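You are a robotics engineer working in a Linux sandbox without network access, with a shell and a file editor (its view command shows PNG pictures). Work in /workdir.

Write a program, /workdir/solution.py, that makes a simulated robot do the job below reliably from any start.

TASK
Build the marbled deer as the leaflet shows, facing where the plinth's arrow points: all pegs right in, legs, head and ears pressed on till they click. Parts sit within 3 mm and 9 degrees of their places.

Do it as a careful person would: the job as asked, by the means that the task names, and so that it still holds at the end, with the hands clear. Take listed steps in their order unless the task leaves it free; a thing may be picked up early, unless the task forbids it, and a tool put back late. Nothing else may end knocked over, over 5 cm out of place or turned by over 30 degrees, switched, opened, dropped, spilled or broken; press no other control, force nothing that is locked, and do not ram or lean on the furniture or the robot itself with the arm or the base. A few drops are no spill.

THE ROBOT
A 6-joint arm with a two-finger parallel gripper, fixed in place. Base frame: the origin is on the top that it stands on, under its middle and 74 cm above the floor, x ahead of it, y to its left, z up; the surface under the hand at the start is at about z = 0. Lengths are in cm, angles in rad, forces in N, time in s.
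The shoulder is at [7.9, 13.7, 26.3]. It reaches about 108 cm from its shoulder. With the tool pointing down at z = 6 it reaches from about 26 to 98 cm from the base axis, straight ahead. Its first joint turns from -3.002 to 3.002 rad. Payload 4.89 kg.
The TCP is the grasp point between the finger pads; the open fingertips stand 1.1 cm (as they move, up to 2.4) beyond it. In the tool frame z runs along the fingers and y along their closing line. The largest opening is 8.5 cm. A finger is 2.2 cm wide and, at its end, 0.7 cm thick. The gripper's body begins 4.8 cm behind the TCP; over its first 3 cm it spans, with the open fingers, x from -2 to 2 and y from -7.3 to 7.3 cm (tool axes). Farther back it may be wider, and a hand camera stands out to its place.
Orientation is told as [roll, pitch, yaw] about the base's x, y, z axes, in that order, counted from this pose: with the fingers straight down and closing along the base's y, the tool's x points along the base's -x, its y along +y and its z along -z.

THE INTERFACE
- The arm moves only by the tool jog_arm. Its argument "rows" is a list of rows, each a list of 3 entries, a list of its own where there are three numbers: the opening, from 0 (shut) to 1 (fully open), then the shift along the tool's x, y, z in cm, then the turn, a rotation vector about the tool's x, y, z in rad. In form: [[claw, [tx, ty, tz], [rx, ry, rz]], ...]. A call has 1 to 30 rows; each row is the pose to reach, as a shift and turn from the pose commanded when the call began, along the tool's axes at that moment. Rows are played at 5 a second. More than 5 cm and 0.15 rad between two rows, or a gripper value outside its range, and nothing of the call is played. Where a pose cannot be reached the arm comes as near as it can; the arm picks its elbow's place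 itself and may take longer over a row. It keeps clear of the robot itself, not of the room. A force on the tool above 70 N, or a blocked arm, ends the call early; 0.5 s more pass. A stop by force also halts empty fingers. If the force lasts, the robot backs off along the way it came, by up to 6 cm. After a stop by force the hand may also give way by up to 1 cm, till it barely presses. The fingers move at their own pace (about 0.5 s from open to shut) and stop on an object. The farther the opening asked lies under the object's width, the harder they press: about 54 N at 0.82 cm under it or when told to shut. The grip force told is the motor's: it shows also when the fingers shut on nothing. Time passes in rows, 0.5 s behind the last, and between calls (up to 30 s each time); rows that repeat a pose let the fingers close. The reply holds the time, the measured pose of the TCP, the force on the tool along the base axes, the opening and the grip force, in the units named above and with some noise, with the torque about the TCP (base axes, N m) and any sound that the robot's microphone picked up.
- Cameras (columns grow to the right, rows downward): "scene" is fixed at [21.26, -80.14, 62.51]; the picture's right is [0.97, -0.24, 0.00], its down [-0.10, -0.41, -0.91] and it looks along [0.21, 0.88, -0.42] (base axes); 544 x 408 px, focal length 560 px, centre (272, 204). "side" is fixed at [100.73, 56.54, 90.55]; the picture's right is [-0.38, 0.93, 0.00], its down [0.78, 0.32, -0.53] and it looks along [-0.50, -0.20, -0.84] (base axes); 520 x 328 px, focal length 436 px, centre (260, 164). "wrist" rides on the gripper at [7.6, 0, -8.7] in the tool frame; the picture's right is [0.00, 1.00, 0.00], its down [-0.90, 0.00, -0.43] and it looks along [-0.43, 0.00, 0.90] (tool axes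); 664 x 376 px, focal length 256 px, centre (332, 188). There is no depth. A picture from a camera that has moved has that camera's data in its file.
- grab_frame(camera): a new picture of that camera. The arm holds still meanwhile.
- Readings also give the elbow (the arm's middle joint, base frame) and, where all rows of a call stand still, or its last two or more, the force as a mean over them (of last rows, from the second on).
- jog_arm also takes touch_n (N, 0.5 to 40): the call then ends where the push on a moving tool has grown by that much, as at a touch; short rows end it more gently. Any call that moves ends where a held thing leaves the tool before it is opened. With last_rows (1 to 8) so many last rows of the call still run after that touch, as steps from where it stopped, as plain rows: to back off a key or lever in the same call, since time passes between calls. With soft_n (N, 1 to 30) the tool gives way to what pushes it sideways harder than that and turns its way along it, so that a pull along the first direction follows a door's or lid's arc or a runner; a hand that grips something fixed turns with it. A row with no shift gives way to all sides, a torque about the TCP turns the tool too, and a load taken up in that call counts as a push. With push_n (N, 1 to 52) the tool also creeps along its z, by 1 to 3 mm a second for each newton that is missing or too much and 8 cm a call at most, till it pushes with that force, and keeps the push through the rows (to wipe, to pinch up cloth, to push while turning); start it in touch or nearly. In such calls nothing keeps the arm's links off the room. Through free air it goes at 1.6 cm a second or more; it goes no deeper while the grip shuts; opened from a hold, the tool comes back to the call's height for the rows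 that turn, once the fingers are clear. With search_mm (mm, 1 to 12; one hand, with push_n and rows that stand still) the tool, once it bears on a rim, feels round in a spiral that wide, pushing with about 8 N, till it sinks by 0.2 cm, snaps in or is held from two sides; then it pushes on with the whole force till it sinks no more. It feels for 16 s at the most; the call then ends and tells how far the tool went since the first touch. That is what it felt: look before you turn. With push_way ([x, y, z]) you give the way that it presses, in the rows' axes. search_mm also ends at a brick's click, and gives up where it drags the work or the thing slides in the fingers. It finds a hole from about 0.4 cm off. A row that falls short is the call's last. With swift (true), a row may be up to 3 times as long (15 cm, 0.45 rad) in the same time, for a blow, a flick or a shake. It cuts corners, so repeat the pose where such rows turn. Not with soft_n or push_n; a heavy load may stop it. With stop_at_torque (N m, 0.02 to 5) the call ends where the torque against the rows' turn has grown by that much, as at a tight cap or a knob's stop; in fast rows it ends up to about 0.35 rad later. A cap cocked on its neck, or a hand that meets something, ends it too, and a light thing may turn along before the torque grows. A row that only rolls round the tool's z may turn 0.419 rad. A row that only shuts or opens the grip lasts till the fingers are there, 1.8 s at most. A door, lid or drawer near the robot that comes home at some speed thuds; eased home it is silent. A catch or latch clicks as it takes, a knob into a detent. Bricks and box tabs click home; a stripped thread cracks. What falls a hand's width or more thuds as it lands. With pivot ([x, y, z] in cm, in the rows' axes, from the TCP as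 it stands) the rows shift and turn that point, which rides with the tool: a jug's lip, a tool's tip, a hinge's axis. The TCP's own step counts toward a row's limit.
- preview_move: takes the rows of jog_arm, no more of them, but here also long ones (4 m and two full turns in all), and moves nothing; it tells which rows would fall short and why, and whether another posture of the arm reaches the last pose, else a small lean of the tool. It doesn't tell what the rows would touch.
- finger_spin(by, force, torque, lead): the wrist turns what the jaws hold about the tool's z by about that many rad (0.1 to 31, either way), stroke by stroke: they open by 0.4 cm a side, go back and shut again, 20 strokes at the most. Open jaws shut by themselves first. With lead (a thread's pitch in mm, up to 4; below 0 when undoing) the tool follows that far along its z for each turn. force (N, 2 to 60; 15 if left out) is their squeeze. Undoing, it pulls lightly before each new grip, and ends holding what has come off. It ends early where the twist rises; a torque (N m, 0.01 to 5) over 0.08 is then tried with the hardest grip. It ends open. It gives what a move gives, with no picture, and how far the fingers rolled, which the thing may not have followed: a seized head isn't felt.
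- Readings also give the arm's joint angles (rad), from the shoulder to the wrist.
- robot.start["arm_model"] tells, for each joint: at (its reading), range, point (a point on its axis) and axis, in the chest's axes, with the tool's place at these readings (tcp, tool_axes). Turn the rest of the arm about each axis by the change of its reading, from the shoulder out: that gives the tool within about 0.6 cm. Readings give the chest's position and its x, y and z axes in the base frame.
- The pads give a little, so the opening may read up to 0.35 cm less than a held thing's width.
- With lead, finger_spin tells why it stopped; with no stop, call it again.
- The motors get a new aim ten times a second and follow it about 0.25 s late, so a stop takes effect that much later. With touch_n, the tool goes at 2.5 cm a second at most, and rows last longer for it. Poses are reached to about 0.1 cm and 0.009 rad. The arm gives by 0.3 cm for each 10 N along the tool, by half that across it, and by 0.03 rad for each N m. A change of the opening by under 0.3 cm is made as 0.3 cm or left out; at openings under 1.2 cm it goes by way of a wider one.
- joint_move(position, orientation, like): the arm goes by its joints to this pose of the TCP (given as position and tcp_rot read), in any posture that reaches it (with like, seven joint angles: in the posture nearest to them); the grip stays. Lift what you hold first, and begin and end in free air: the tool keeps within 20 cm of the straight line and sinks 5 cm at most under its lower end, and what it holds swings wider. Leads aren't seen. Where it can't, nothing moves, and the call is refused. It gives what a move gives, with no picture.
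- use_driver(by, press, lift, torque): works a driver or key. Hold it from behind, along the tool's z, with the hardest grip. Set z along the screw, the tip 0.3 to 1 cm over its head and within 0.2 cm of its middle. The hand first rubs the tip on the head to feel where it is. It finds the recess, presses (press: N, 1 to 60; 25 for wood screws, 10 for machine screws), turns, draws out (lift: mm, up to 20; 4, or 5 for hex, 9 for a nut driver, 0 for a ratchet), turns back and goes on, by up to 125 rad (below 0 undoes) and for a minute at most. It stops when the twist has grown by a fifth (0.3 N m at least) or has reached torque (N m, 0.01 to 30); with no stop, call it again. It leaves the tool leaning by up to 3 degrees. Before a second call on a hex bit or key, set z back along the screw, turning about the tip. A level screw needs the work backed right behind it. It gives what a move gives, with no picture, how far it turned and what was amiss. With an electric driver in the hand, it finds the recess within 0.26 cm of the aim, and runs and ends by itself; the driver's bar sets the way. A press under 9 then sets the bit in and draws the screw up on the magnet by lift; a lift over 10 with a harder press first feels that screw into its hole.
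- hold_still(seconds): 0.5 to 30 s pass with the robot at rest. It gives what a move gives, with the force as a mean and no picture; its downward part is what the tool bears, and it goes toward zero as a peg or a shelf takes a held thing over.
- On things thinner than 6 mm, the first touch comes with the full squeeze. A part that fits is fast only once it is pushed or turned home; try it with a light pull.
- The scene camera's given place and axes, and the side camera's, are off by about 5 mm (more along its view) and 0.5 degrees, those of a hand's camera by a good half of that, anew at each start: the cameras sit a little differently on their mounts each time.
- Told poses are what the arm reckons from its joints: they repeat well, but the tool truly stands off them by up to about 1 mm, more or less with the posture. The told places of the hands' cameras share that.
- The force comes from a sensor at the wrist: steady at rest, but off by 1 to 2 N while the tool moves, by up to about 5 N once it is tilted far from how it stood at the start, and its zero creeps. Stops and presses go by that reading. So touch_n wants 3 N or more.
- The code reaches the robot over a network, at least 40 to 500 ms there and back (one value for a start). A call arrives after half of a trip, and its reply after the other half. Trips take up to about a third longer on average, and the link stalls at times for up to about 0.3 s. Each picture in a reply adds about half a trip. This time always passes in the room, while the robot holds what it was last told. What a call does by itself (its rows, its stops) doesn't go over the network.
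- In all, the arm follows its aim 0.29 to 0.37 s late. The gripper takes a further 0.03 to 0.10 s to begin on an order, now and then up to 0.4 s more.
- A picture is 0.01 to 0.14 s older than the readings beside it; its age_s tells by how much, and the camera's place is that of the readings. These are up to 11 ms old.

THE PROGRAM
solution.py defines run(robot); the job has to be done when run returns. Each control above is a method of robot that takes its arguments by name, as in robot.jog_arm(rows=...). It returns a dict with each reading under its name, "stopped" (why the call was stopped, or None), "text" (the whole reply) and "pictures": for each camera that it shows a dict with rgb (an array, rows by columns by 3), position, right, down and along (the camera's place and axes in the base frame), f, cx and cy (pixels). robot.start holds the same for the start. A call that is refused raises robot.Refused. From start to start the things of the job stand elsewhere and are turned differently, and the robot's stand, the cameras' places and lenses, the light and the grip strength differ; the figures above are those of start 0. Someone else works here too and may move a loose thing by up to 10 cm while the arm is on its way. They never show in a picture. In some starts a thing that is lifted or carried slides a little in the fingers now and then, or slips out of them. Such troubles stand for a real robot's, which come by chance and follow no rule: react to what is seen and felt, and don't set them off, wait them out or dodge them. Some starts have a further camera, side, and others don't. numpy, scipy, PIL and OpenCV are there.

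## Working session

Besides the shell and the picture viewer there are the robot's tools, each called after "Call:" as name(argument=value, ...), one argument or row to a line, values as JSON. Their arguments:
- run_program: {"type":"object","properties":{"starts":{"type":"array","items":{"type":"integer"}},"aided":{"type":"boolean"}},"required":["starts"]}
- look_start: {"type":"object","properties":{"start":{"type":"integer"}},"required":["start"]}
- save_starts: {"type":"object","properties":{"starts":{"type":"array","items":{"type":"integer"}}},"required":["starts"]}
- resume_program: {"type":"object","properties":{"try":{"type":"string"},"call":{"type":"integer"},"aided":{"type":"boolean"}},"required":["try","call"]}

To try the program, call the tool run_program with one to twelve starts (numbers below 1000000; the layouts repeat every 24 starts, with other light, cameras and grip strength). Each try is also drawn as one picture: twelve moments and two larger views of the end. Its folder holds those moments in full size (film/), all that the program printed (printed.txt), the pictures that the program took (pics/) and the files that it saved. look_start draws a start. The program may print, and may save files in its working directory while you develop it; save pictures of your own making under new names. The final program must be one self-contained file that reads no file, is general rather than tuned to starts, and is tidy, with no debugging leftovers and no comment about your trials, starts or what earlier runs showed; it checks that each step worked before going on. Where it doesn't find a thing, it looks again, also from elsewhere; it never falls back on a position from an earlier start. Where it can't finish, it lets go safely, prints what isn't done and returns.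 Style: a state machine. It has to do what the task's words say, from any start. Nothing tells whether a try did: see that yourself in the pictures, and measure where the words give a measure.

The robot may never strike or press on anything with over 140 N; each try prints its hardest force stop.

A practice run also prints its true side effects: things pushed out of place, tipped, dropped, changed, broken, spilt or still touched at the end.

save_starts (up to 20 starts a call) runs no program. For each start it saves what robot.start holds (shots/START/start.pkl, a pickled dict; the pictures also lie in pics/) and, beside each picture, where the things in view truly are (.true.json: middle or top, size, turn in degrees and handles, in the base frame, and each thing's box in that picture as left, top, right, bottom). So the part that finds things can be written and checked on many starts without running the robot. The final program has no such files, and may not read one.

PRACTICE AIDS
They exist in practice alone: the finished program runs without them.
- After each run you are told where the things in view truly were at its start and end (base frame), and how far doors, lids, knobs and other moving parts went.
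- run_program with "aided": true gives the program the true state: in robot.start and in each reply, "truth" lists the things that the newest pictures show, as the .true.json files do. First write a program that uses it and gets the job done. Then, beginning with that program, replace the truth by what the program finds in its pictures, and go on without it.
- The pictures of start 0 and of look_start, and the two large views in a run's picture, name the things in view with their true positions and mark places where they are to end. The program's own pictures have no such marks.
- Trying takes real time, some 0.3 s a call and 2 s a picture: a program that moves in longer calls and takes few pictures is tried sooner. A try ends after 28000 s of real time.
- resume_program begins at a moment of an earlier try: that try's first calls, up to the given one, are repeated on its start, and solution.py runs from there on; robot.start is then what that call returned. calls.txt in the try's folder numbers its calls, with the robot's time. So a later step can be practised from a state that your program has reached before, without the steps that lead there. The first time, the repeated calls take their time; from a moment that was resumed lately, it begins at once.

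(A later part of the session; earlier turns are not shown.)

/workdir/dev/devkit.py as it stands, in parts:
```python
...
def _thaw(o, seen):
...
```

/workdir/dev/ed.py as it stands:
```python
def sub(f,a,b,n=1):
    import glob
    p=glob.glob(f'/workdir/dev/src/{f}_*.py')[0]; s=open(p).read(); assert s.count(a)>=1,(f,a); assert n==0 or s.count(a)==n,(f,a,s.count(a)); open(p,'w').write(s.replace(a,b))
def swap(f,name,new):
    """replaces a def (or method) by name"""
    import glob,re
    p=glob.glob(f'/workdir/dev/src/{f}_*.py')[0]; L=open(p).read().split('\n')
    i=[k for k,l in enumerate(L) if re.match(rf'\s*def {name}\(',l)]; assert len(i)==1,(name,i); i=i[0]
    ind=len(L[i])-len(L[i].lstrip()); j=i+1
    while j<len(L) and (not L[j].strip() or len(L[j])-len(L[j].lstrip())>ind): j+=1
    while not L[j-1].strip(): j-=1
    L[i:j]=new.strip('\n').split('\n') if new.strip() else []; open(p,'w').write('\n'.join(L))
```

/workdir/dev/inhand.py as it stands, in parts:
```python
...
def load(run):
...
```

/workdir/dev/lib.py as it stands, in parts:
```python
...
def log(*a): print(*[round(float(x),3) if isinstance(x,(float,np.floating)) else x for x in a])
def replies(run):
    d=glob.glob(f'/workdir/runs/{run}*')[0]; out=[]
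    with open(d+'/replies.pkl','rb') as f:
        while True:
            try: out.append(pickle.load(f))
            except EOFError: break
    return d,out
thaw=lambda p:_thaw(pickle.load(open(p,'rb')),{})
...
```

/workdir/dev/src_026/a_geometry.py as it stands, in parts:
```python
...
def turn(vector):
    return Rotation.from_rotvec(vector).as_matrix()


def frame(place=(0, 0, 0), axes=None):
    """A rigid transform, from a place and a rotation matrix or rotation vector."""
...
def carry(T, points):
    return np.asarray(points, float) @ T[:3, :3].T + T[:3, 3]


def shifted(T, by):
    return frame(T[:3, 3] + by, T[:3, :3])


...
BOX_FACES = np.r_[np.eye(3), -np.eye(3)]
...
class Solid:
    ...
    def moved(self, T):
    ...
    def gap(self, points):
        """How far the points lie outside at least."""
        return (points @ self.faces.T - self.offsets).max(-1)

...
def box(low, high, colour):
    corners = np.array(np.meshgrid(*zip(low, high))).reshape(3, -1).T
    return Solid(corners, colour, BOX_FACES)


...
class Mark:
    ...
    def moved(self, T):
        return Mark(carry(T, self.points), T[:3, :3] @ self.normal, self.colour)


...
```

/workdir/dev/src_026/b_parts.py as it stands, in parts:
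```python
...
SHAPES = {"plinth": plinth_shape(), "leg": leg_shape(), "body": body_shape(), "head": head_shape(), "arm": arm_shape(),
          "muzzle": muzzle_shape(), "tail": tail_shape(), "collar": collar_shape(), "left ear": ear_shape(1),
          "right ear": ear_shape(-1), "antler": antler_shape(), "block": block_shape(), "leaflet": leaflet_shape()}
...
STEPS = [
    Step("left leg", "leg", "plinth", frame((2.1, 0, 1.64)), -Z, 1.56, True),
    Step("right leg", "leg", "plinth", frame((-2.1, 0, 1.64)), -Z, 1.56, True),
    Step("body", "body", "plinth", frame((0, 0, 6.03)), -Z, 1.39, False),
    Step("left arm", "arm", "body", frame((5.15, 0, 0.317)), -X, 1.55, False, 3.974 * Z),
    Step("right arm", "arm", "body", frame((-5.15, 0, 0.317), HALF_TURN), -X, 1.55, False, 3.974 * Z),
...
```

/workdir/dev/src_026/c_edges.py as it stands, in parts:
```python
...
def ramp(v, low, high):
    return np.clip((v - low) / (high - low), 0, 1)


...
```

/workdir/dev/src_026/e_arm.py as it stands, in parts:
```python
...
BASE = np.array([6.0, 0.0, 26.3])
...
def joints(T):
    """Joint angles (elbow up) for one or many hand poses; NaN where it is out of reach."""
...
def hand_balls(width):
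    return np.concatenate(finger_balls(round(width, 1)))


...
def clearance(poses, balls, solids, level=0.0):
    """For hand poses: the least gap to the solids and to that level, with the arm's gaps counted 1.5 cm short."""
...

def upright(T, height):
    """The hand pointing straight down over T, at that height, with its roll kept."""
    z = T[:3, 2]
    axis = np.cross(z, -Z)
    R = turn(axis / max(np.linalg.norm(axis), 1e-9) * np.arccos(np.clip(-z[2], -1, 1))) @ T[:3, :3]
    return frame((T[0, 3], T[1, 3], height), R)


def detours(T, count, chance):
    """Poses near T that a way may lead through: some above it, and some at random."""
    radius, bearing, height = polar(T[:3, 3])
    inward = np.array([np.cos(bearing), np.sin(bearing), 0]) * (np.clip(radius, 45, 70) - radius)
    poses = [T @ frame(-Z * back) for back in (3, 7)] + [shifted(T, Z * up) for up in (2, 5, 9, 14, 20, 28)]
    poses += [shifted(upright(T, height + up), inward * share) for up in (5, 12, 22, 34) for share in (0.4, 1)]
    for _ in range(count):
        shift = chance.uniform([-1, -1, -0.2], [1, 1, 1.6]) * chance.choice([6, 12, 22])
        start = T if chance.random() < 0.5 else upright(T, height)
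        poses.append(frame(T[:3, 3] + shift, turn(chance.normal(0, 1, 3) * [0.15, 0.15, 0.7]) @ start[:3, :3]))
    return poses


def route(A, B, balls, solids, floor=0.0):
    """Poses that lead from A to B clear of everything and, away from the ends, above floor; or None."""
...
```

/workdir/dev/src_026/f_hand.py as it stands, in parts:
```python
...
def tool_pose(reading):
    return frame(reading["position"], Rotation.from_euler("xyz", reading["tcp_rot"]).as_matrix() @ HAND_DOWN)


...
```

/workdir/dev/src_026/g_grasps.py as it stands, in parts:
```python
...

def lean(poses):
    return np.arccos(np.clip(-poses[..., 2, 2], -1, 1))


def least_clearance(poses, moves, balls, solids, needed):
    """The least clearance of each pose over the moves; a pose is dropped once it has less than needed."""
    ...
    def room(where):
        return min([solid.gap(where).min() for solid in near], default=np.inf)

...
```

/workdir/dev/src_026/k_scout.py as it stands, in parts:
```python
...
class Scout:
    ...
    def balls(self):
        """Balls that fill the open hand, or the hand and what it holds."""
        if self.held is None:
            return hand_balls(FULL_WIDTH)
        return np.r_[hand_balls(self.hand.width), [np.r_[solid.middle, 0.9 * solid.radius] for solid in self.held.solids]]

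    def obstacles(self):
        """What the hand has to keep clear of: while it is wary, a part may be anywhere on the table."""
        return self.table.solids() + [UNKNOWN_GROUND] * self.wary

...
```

View /tmp/sheet.png

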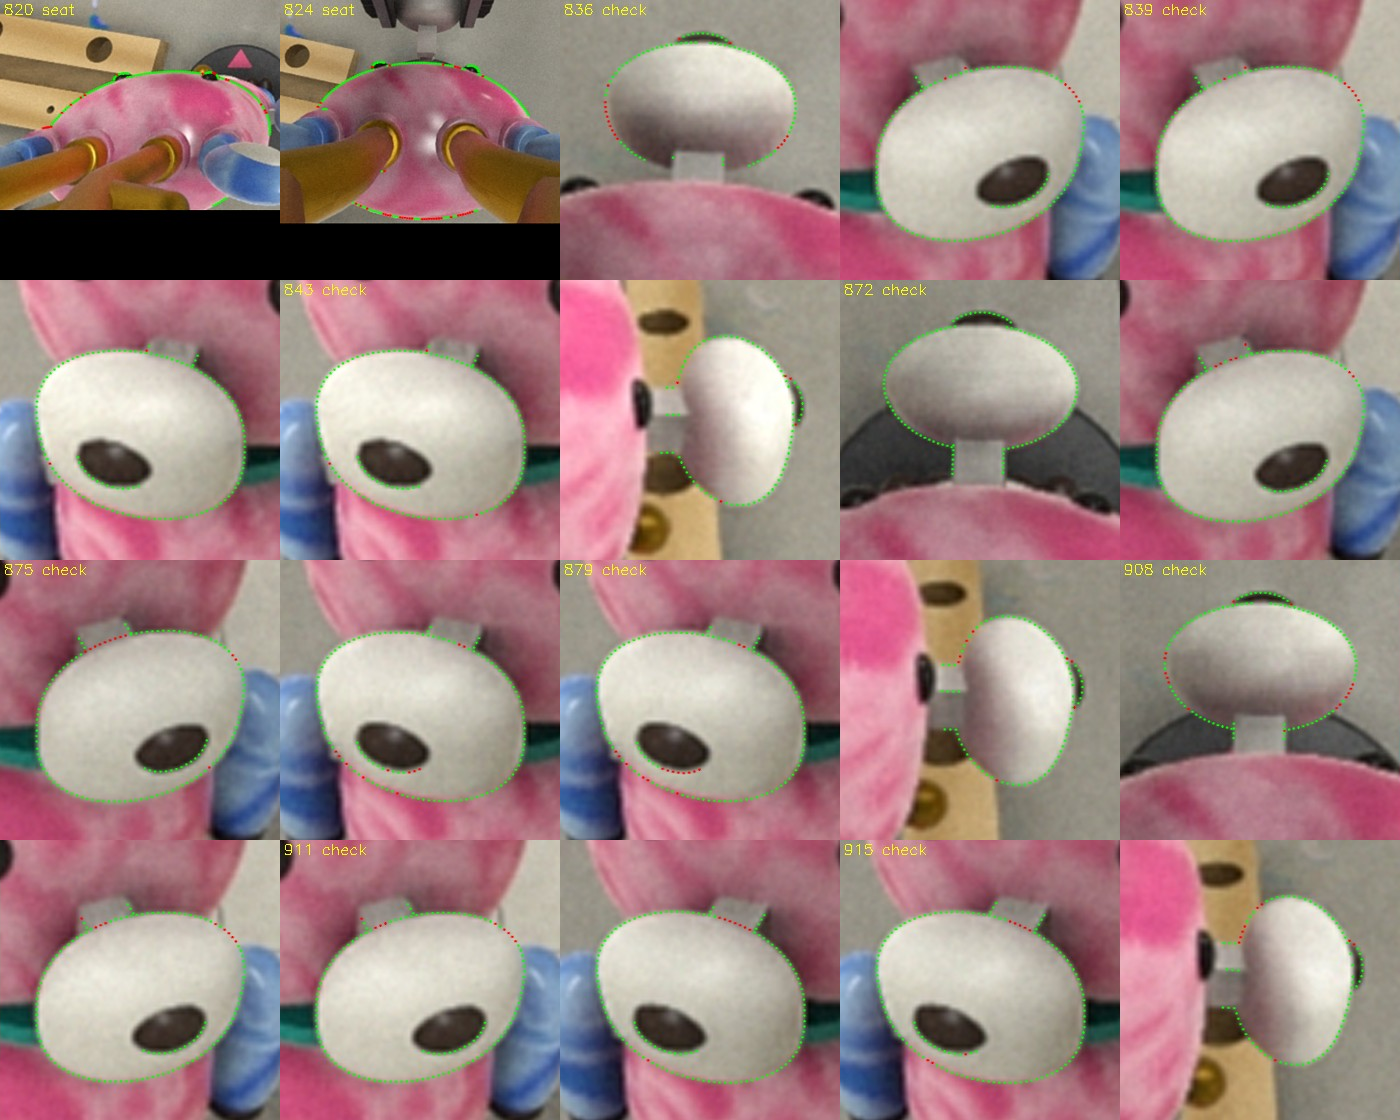

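```bash
cd /workdir; cat > /tmp/a.py <<'E'
exec(open('/workdir/dev/lib.py').read())
import re
S={s.name:s for s in STEPS}
for name in ['left arm','right arm','tail','muzzle','collar','left antler','body']:
    print(name)
    for d in sorted(glob.glob('/workdir/runs/02[56]*')):
        rows=[]
        for l in open(d+'/log.txt'):
            m=re.match(rf'\[(\d+)\] CHECK {name} (\S+) (\S+) \[(.*)\]',l)
            if m:
                v=np.array(m[4].split(),float); mid=SHAPES[S[name].kind].middle; off=carry(frame(v[:3],v[3:]),mid)-mid
                rows.append((int(m[1]),off,np.degrees(np.linalg.norm(v[3:]))))
        if rows and name in ('left arm','right arm','tail','muzzle'): print('  ',d[-3:],' | '.join(f'{n} out {-o@S[name].way:.2f} z {o[2]:.2f} all {np.linalg.norm(o):.2f} {a:.0f}°' for n,o,a in (rows[0],rows[-1])))
        elif rows: print('  ',d[-3:],f'{np.linalg.norm(rows[-1][1]):.2f} {rows[-1][2]:.0f}°',end='')
    print()
E
OMP_NUM_THREADS=1 python3 /tmp/a.py
```

```text
left arm
   120 287 out 0.06 z -0.06 all 0.08 3° | 717 out 0.13 z -0.09 all 0.16 4°
   121 304 out 0.03 z -0.10 all 0.10 3° | 843 out 0.13 z -0.12 all 0.18 3°
   125 368 out 0.04 z -0.10 all 0.12 3° | 1003 out 0.07 z -0.14 all 0.17 4°
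   126 258 out 0.05 z -0.06 all 0.12 3° | 662 out 0.14 z -0.12 all 0.18 4°
   122 291 out 0.08 z -0.11 all 0.16 4° | 291 out 0.08 z -0.11 all 0.16 4°
   123 438 out 0.04 z -0.12 all 0.13 4° | 894 out 0.17 z -0.12 all 0.20 4°
   124 321 out 0.05 z -0.08 all 0.12 3° | 879 out 0.10 z -0.12 all 0.17 4°
   128 240 out 0.03 z -0.11 all 0.13 3° | 671 out 0.16 z -0.09 all 0.19 4°
   129 305 out 0.04 z -0.09 all 0.11 5° | 305 out 0.04 z -0.09 all 0.11 5°
   130 268 out 0.07 z -0.10 all 0.15 4° | 268 out 0.07 z -0.10 all 0.15 4°
   131 293 out 0.01 z -0.11 all 0.12 3° | 824 out 0.06 z -0.09 all 0.12 4°
   132 406 out 0.08 z -0.10 all 0.13 4° | 1010 out 0.12 z -0.15 all 0.19 4°

right arm
   120 328 out 0.03 z -0.04 all 0.06 5° | 717 out 0.06 z -0.07 all 0.09 4°
   121 345 out 0.09 z -0.09 all 0.14 4° | 843 out 0.11 z -0.08 all 0.14 4°
   125 406 out 0.05 z -0.09 all 0.13 5° | 1003 out 0.10 z -0.07 all 0.16 4°
   126 295 out 0.04 z -0.07 all 0.10 4° | 662 out 0.01 z -0.05 all 0.07 4°
   122 329 out -0.01 z -0.11 all 0.11 3° | 329 out -0.01 z -0.11 all 0.11 3°
   123 476 out 0.01 z -0.08 all 0.09 4° | 894 out 0.01 z -0.09 all 0.20 3°
   124 361 out 0.06 z -0.07 all 0.14 4° | 879 out 0.05 z -0.10 all 0.18 4°
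   128 277 out 0.07 z -0.04 all 0.14 3° | 671 out 0.11 z -0.06 all 0.13 4°
   129 347 out 0.07 z -0.08 all 0.14 4° | 347 out 0.07 z -0.08 all 0.14 4°
   130 308 out 0.11 z -0.07 all 0.16 4° | 308 out 0.11 z -0.07 all 0.16 4°
   131 421 out 0.04 z -0.12 all 0.13 4° | 824 out 0.03 z -0.10 all 0.11 4°
   132 448 out 0.04 z -0.12 all 0.23 4° | 1010 out 0.16 z -0.14 all 0.23 5°

tail
   120 369 out -0.02 z -0.14 all 0.14 4° | 717 out 0.04 z -0.10 all 0.11 3°
   121 387 out 0.01 z -0.13 all 0.14 3° | 843 out 0.02 z -0.11 all 0.11 2°
   125 515 out 0.39 z -0.12 all 0.41 6° | 1003 out 0.18 z -0.17 all 0.26 5°
   126 335 out -0.01 z -0.15 all 0.15 3° | 662 out -0.00 z -0.20 all 0.21 2°
   122 370 out -0.03 z -0.20 all 0.20 2° | 370 out -0.03 z -0.20 all 0.20 2°
   123 518 out -0.00 z -0.11 all 0.12 2° | 894 out 0.06 z -0.14 all 0.17 2°
   124 505 out -0.01 z -0.12 all 0.12 5° | 879 out 0.02 z -0.19 all 0.19 3°
   128 322 out 0.04 z -0.10 all 0.11 2° | 671 out 0.07 z -0.11 all 0.14 2°
   129 388 out 0.01 z -0.15 all 0.15 2° | 388 out 0.01 z -0.15 all 0.15 2°
   130 350 out 0.02 z -0.14 all 0.14 2° | 350 out 0.02 z -0.14 all 0.14 2°
   131 467 out -0.02 z -0.14 all 0.15 3° | 824 out 0.03 z -0.14 all 0.15 2°
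   132 489 out 0.03 z -0.13 all 0.15 4° | 1010 out 0.20 z -0.20 all 0.29 4°

muzzle
   120 702 out -0.21 z -0.15 all 0.26 2° | 717 out -0.21 z -0.13 all 0.25 2°
   121 827 out -0.17 z -0.06 all 0.18 2° | 843 out -0.15 z -0.06 all 0.17 2°
   125 987 out -0.13 z -0.10 all 0.18 1° | 1003 out -0.14 z -0.09 all 0.18 1°
   126 646 out -0.14 z -0.07 all 0.16 1° | 662 out -0.15 z -0.07 all 0.17 2°
   123 878 out -0.13 z -0.08 all 0.16 2° | 894 out -0.15 z -0.10 all 0.18 3°
   124 864 out -0.14 z -0.09 all 0.17 1° | 879 out -0.14 z -0.08 all 0.18 1°
   128 655 out -0.13 z -0.10 all 0.17 2° | 671 out -0.14 z -0.09 all 0.17 3°
   131 808 out -0.14 z -0.04 all 0.15 1° | 824 out -0.17 z -0.05 all 0.18 3°
   132 836 out 0.58 z -0.13 all 0.60 5° | 1010 out 0.61 z -0.23 all 0.69 10°

collar
   120 0.09 1°   121 0.09 1°   125 0.10 1°   126 0.13 1°   122 0.10 1°   123 0.12 1°   124 0.09 1°   128 0.10 1°   129 0.05 1°   130 0.09 1°   131 0.08 1°   132 0.11 1°
left antler
   120 0.09 2°   121 0.09 1°   125 0.08 2°   126 0.06 1°   123 0.06 0°   124 0.08 1°   128 0.04 0°   131 0.10 1°   132 0.10 1°
body
   120 0.04 0°   121 0.05 1°   125 0.07 0°   126 0.02 0°   122 0.03 0°   123 0.04 1°   124 0.04 0°   128 0.05 1°   129 0.06 1°   130 0.02 0°   131 0.03 0°   132 0.05 0°
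```

```bash
cd /workdir; cat > /tmp/e1.py <<'E'
from ed import *
sub('e','''def detours(T, count, chance):''','''def climb(T, height, balls, solids):
    """Short steps from T up toward that height and toward upright, each to where the arm has the most room."""
    shifts = np.array(list(itertools.product((0, -1, 1), repeat=3))) * [1.2, 1.2, 2]
    turns, poses = turn(0.1 * np.r_[[0 * Z], BOX_FACES]), [T]
    for _ in range(60):
        near = np.array([frame(poses[-1][:3, 3] + shift, R @ poses[-1][:3, :3]) for R in turns for shift in shifts])
        gaps, places = clearance(near, balls, solids), near[:, :3, 3]
        worth = (np.minimum(gaps, 3) + 0.3 * np.minimum(places[:, 2], height) - 0.15 * np.linalg.norm((places - T[:3, 3])[:, :2], axis=1)
                 - 2.5 * lean(near) - 3 * ramp(np.nan_to_num(joints(near))[:, 2], 0.8, 0.2) - 0.02 * np.sign(np.arange(len(near))))
        best = np.argmax(np.where(gaps > np.clip(gaps[0] - 0.05, -50, 1.5), worth, -np.inf))
        if best == 0:
            break
        poses.append(near[best])
    return poses


def detours(T, count, chance):''')
sub('e','''    poses += [shifted(upright(T, height + up), inward * share) for up in (5, 12, 22, 34) for share in (0.4, 1)]
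''','''    poses += [shifted(upright(T, height + up), inward * share) for up in (5, 12, 22, 34) for share in (0.4, 1)]
    poses += [frame(BASE, Z * swing) @ shifted(T, Z * up - BASE) for swing in (-0.8, -0.3, 0.3, 0.8) for up in (0, 4)] * (count > 0)
''')
sub('g','''def lean(poses):
    return np.arccos(np.clip(-poses[..., 2, 2], -1, 1))


''','')
sub('e','''def upright(T, height):''','''def lean(poses):
    return np.arccos(np.clip(-poses[..., 2, 2], -1, 1))


def upright(T, height):''')
E
PYTHONPATH=dev python3 /tmp/e1.py; grep -n "def ramp" -A4 dev/src/*.py; cat > /tmp/b.py <<'E'
exec(open('/workdir/dev/lib.py').read())
f,T=pickle.load(open('/tmp/s133.pkl','rb')); b=_thaw(f,{})
A=b.hand.aim; balls=hand_balls(8.5)
t=time.time(); r=route(A,T,balls,b.obstacles(),12.5); print('route',r is not None,time.time()-t)
def show(P,solids): 
    for p in P[::2]+[P[-1]]: print('   ',p[:3,3].round(1),joints(p).round(2),clearance(p,balls,solids).round(1))
t=time.time(); P=climb(A,30,balls,b.obstacles()); print(time.time()-t); show(P,b.obstacles())
d,R=replies('026_start133'); A=tool_pose(R[75][3]); print('stuck'); show(climb(A,30,balls,b.obstacles()),b.obstacles())
d,R=replies('026_start129'); A=tool_pose(R[562][3]); b=thaw(sorted(glob.glob(d+'/k*'))[-1]); print('129'); show(climb(A,30,balls,b.obstacles()),b.obstacles())
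d,R=replies('026_start127'); A=tool_pose(R[0][3]); print('127')
L=frame((-13.8,66.7,0),Z*np.radians(90)); room=SHAPES['leaflet'].moved(L).solids+[box((-150,16,0),(150,40,150),'none').moved(L)]
P=climb(A,45,balls,[]); show(P,[]); print([clearance(p,balls,room[:1]).round(1)[0] for p in P]); print([room[1].gap(carry(p,balls[:,:3])).__sub__(balls[:,3]).min().round(1) for p in P])
for s in (2,11,25,18,0):
    st=pickle.load(open(f'/workdir/shots/{s}/start.pkl','rb')); A=tool_pose(st); P=climb(A,45,balls,[]); print(s,len(P),A[:3,3],P[-1][:3,3],lean(P[-1]),clearance(P,balls,[]).round(1))
E
OMP_NUM_THREADS=1 python3 /tmp/b.py
```

```text
dev/src/c_edges.py:3:def ramp(v, low, high):
dev/src/c_edges.py-4-    return np.clip((v - low) / (high - low), 0, 1)
dev/src/c_edges.py-5-
dev/src/c_edges.py-6-
dev/src/c_edges.py-7-def likeness(rgb, colour):
route False 0.25156569480895996
0.10223150253295898
    [-1.5 31.4 13. ] [ 1.2  -0.1   2.57  2.32  1.37 -2.21] [2.1]
    [-0.3 32.6 17. ] [ 1.15 -0.12  2.42  2.01  1.33 -2.28] [2.4]
    [-0.3 32.6 21. ] [ 1.03 -0.16  2.34  1.74  1.2  -2.46] [2.6]
    [-0.3 31.4 25. ] [ 1.07 -0.13  2.2   1.48  1.27 -2.37] [3.1]
    [-1.5 31.4 29. ] [ 1.16 -0.09  2.05  1.3   1.32 -2.35] [3.4]
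    [-1.5 31.4 31. ] [ 1.19 -0.08  1.99  1.23  1.36 -2.4 ] [3.2]
stuck
    [-1.4 31.4 20.1] [ 1.2  -0.3   2.46  2.02  1.37 -2.22] [-5.2]
    [-1.4 33.8 20.1] [ 1.27 -0.09  2.28  1.87  1.41 -2.13] [1.8]
    [-1.4 32.6 24.1] [ 1.29 -0.05  2.12  1.56  1.46 -2.09] [3.]
    [-1.4 31.4 28.1] [ 1.25 -0.05  2.03  1.33  1.43 -2.16] [3.6]
    [-1.4 31.4 30.1] [ 1.29 -0.05  1.97  1.27  1.47 -2.22] [3.1]
129
    [26.6 60.8 26.3] [1.01 1.31 0.03 0.25 1.52 0.1 ] [-99.]
    [24.2 58.4 30.3] [1.   0.89 0.69 0.65 1.47 0.01] [4.]
    [25.4 59.6 30.3] [ 0.98  0.8   0.81  0.84  1.41 -0.09] [4.]
    [26.6 60.8 30.3] [ 0.98  0.75  0.87  0.99  1.44 -0.08] [4.]
    [26.6 60.8 30.3] [ 0.99  0.64  1.03  1.19  1.45 -0.05] [4.]
    [26.6 60.8 30.3] [ 1.    0.55  1.18  1.38  1.47 -0.03] [4.]
    [26.6 60.8 30.3] [ 1.01  0.47  1.31  1.58  1.5  -0.01] [4.]
    [26.6 60.8 30.3] [1.02 0.4  1.44 1.77 1.53 0.01] [4.]
    [26.6 60.8 30.3] [1.05 0.38 1.48 1.84 1.61 0.05] [4.]
127
    [-16.8  34.9  21.8] [ 1.82 -0.06  2.25  2.19  1.57  1.82] [-4.2]
    [-14.4  37.3  21.8] [1.73 0.05 2.09 1.95 1.54 1.73] [0.2]
    [-12.   39.7  25.8] [1.66 0.14 1.87 1.61 1.54 1.66] [2.6]
    [-14.4  39.7  29.8] [1.66 0.16 1.74 1.41 1.44 1.61] [3.]
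    [-15.6  38.5  33.8] [1.66 0.16 1.64 1.23 1.38 1.68] [3.]
    [-15.6  36.1  37.8] [1.63 0.14 1.59 1.04 1.31 1.59] [3.1]
    [-16.8  34.9  41.8] [1.68 0.18 1.46 0.86 1.34 1.69] [3.]
    [-16.8  34.9  45.8] [1.68 0.18 1.36 0.76 1.34 1.69] [3.]
    [-16.8  34.9  45.8] [1.68 0.18 1.36 0.76 1.34 1.69] [3.]
[np.float64(-4.2), np.float64(-0.8), np.float64(0.2), np.float64(1.3), np.float64(2.6), np.float64(3.1), np.float64(3.0), np.float64(3.2), np.float64(3.0), np.float64(3.3), np.float64(3.1), np.float64(3.3), np.float64(3.0), np.float64(3.0), np.float64(3.0)]
[np.float64(2.5), np.float64(3.7), np.float64(4.9), np.float64(6.1), np.float64(7.3), np.float64(6.1), np.float64(5.8), np.float64(4.6), np.float64(5.2), np.float64(4.0), np.float64(6.0), np.float64(4.8), np.float64(4.0), np.float64(4.0), np.float64(4.0)]
2 11 [-3.21 45.87 26.  ] [-3.21 45.87 46.  ] 0.19899751428929932 [2.9 3.2 3.  3.1 3.  3.2 3.1 3.  3.1 3.1 3.1]
11 13 [ 1.37 38.77 28.68] [ 1.37 38.77 48.68] 0.41239371057057855 [-4.8 -0.2  2.6  3.4  3.7  3.2  3.2  4.   3.4  3.3  3.4  3.5  3.1]
25 9 [29.7  31.88 29.06] [29.7  31.88 45.06] 0.20001786549252404 [0.9 3.2 3.6 3.2 3.1 3.  3.  3.1 3.1]
18 7 [38.22 20.08 34.68] [38.22 18.88 46.68] 0.20000986606636667 [1.  2.2 3.2 3.2 3.2 3.2 3.2]
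0 11 [56.04  6.67 25.47] [56.04  6.67 45.47] 0.0 [4. 4. 4. 4. 4. 4. 4. 4. 4. 4. 4.]
```

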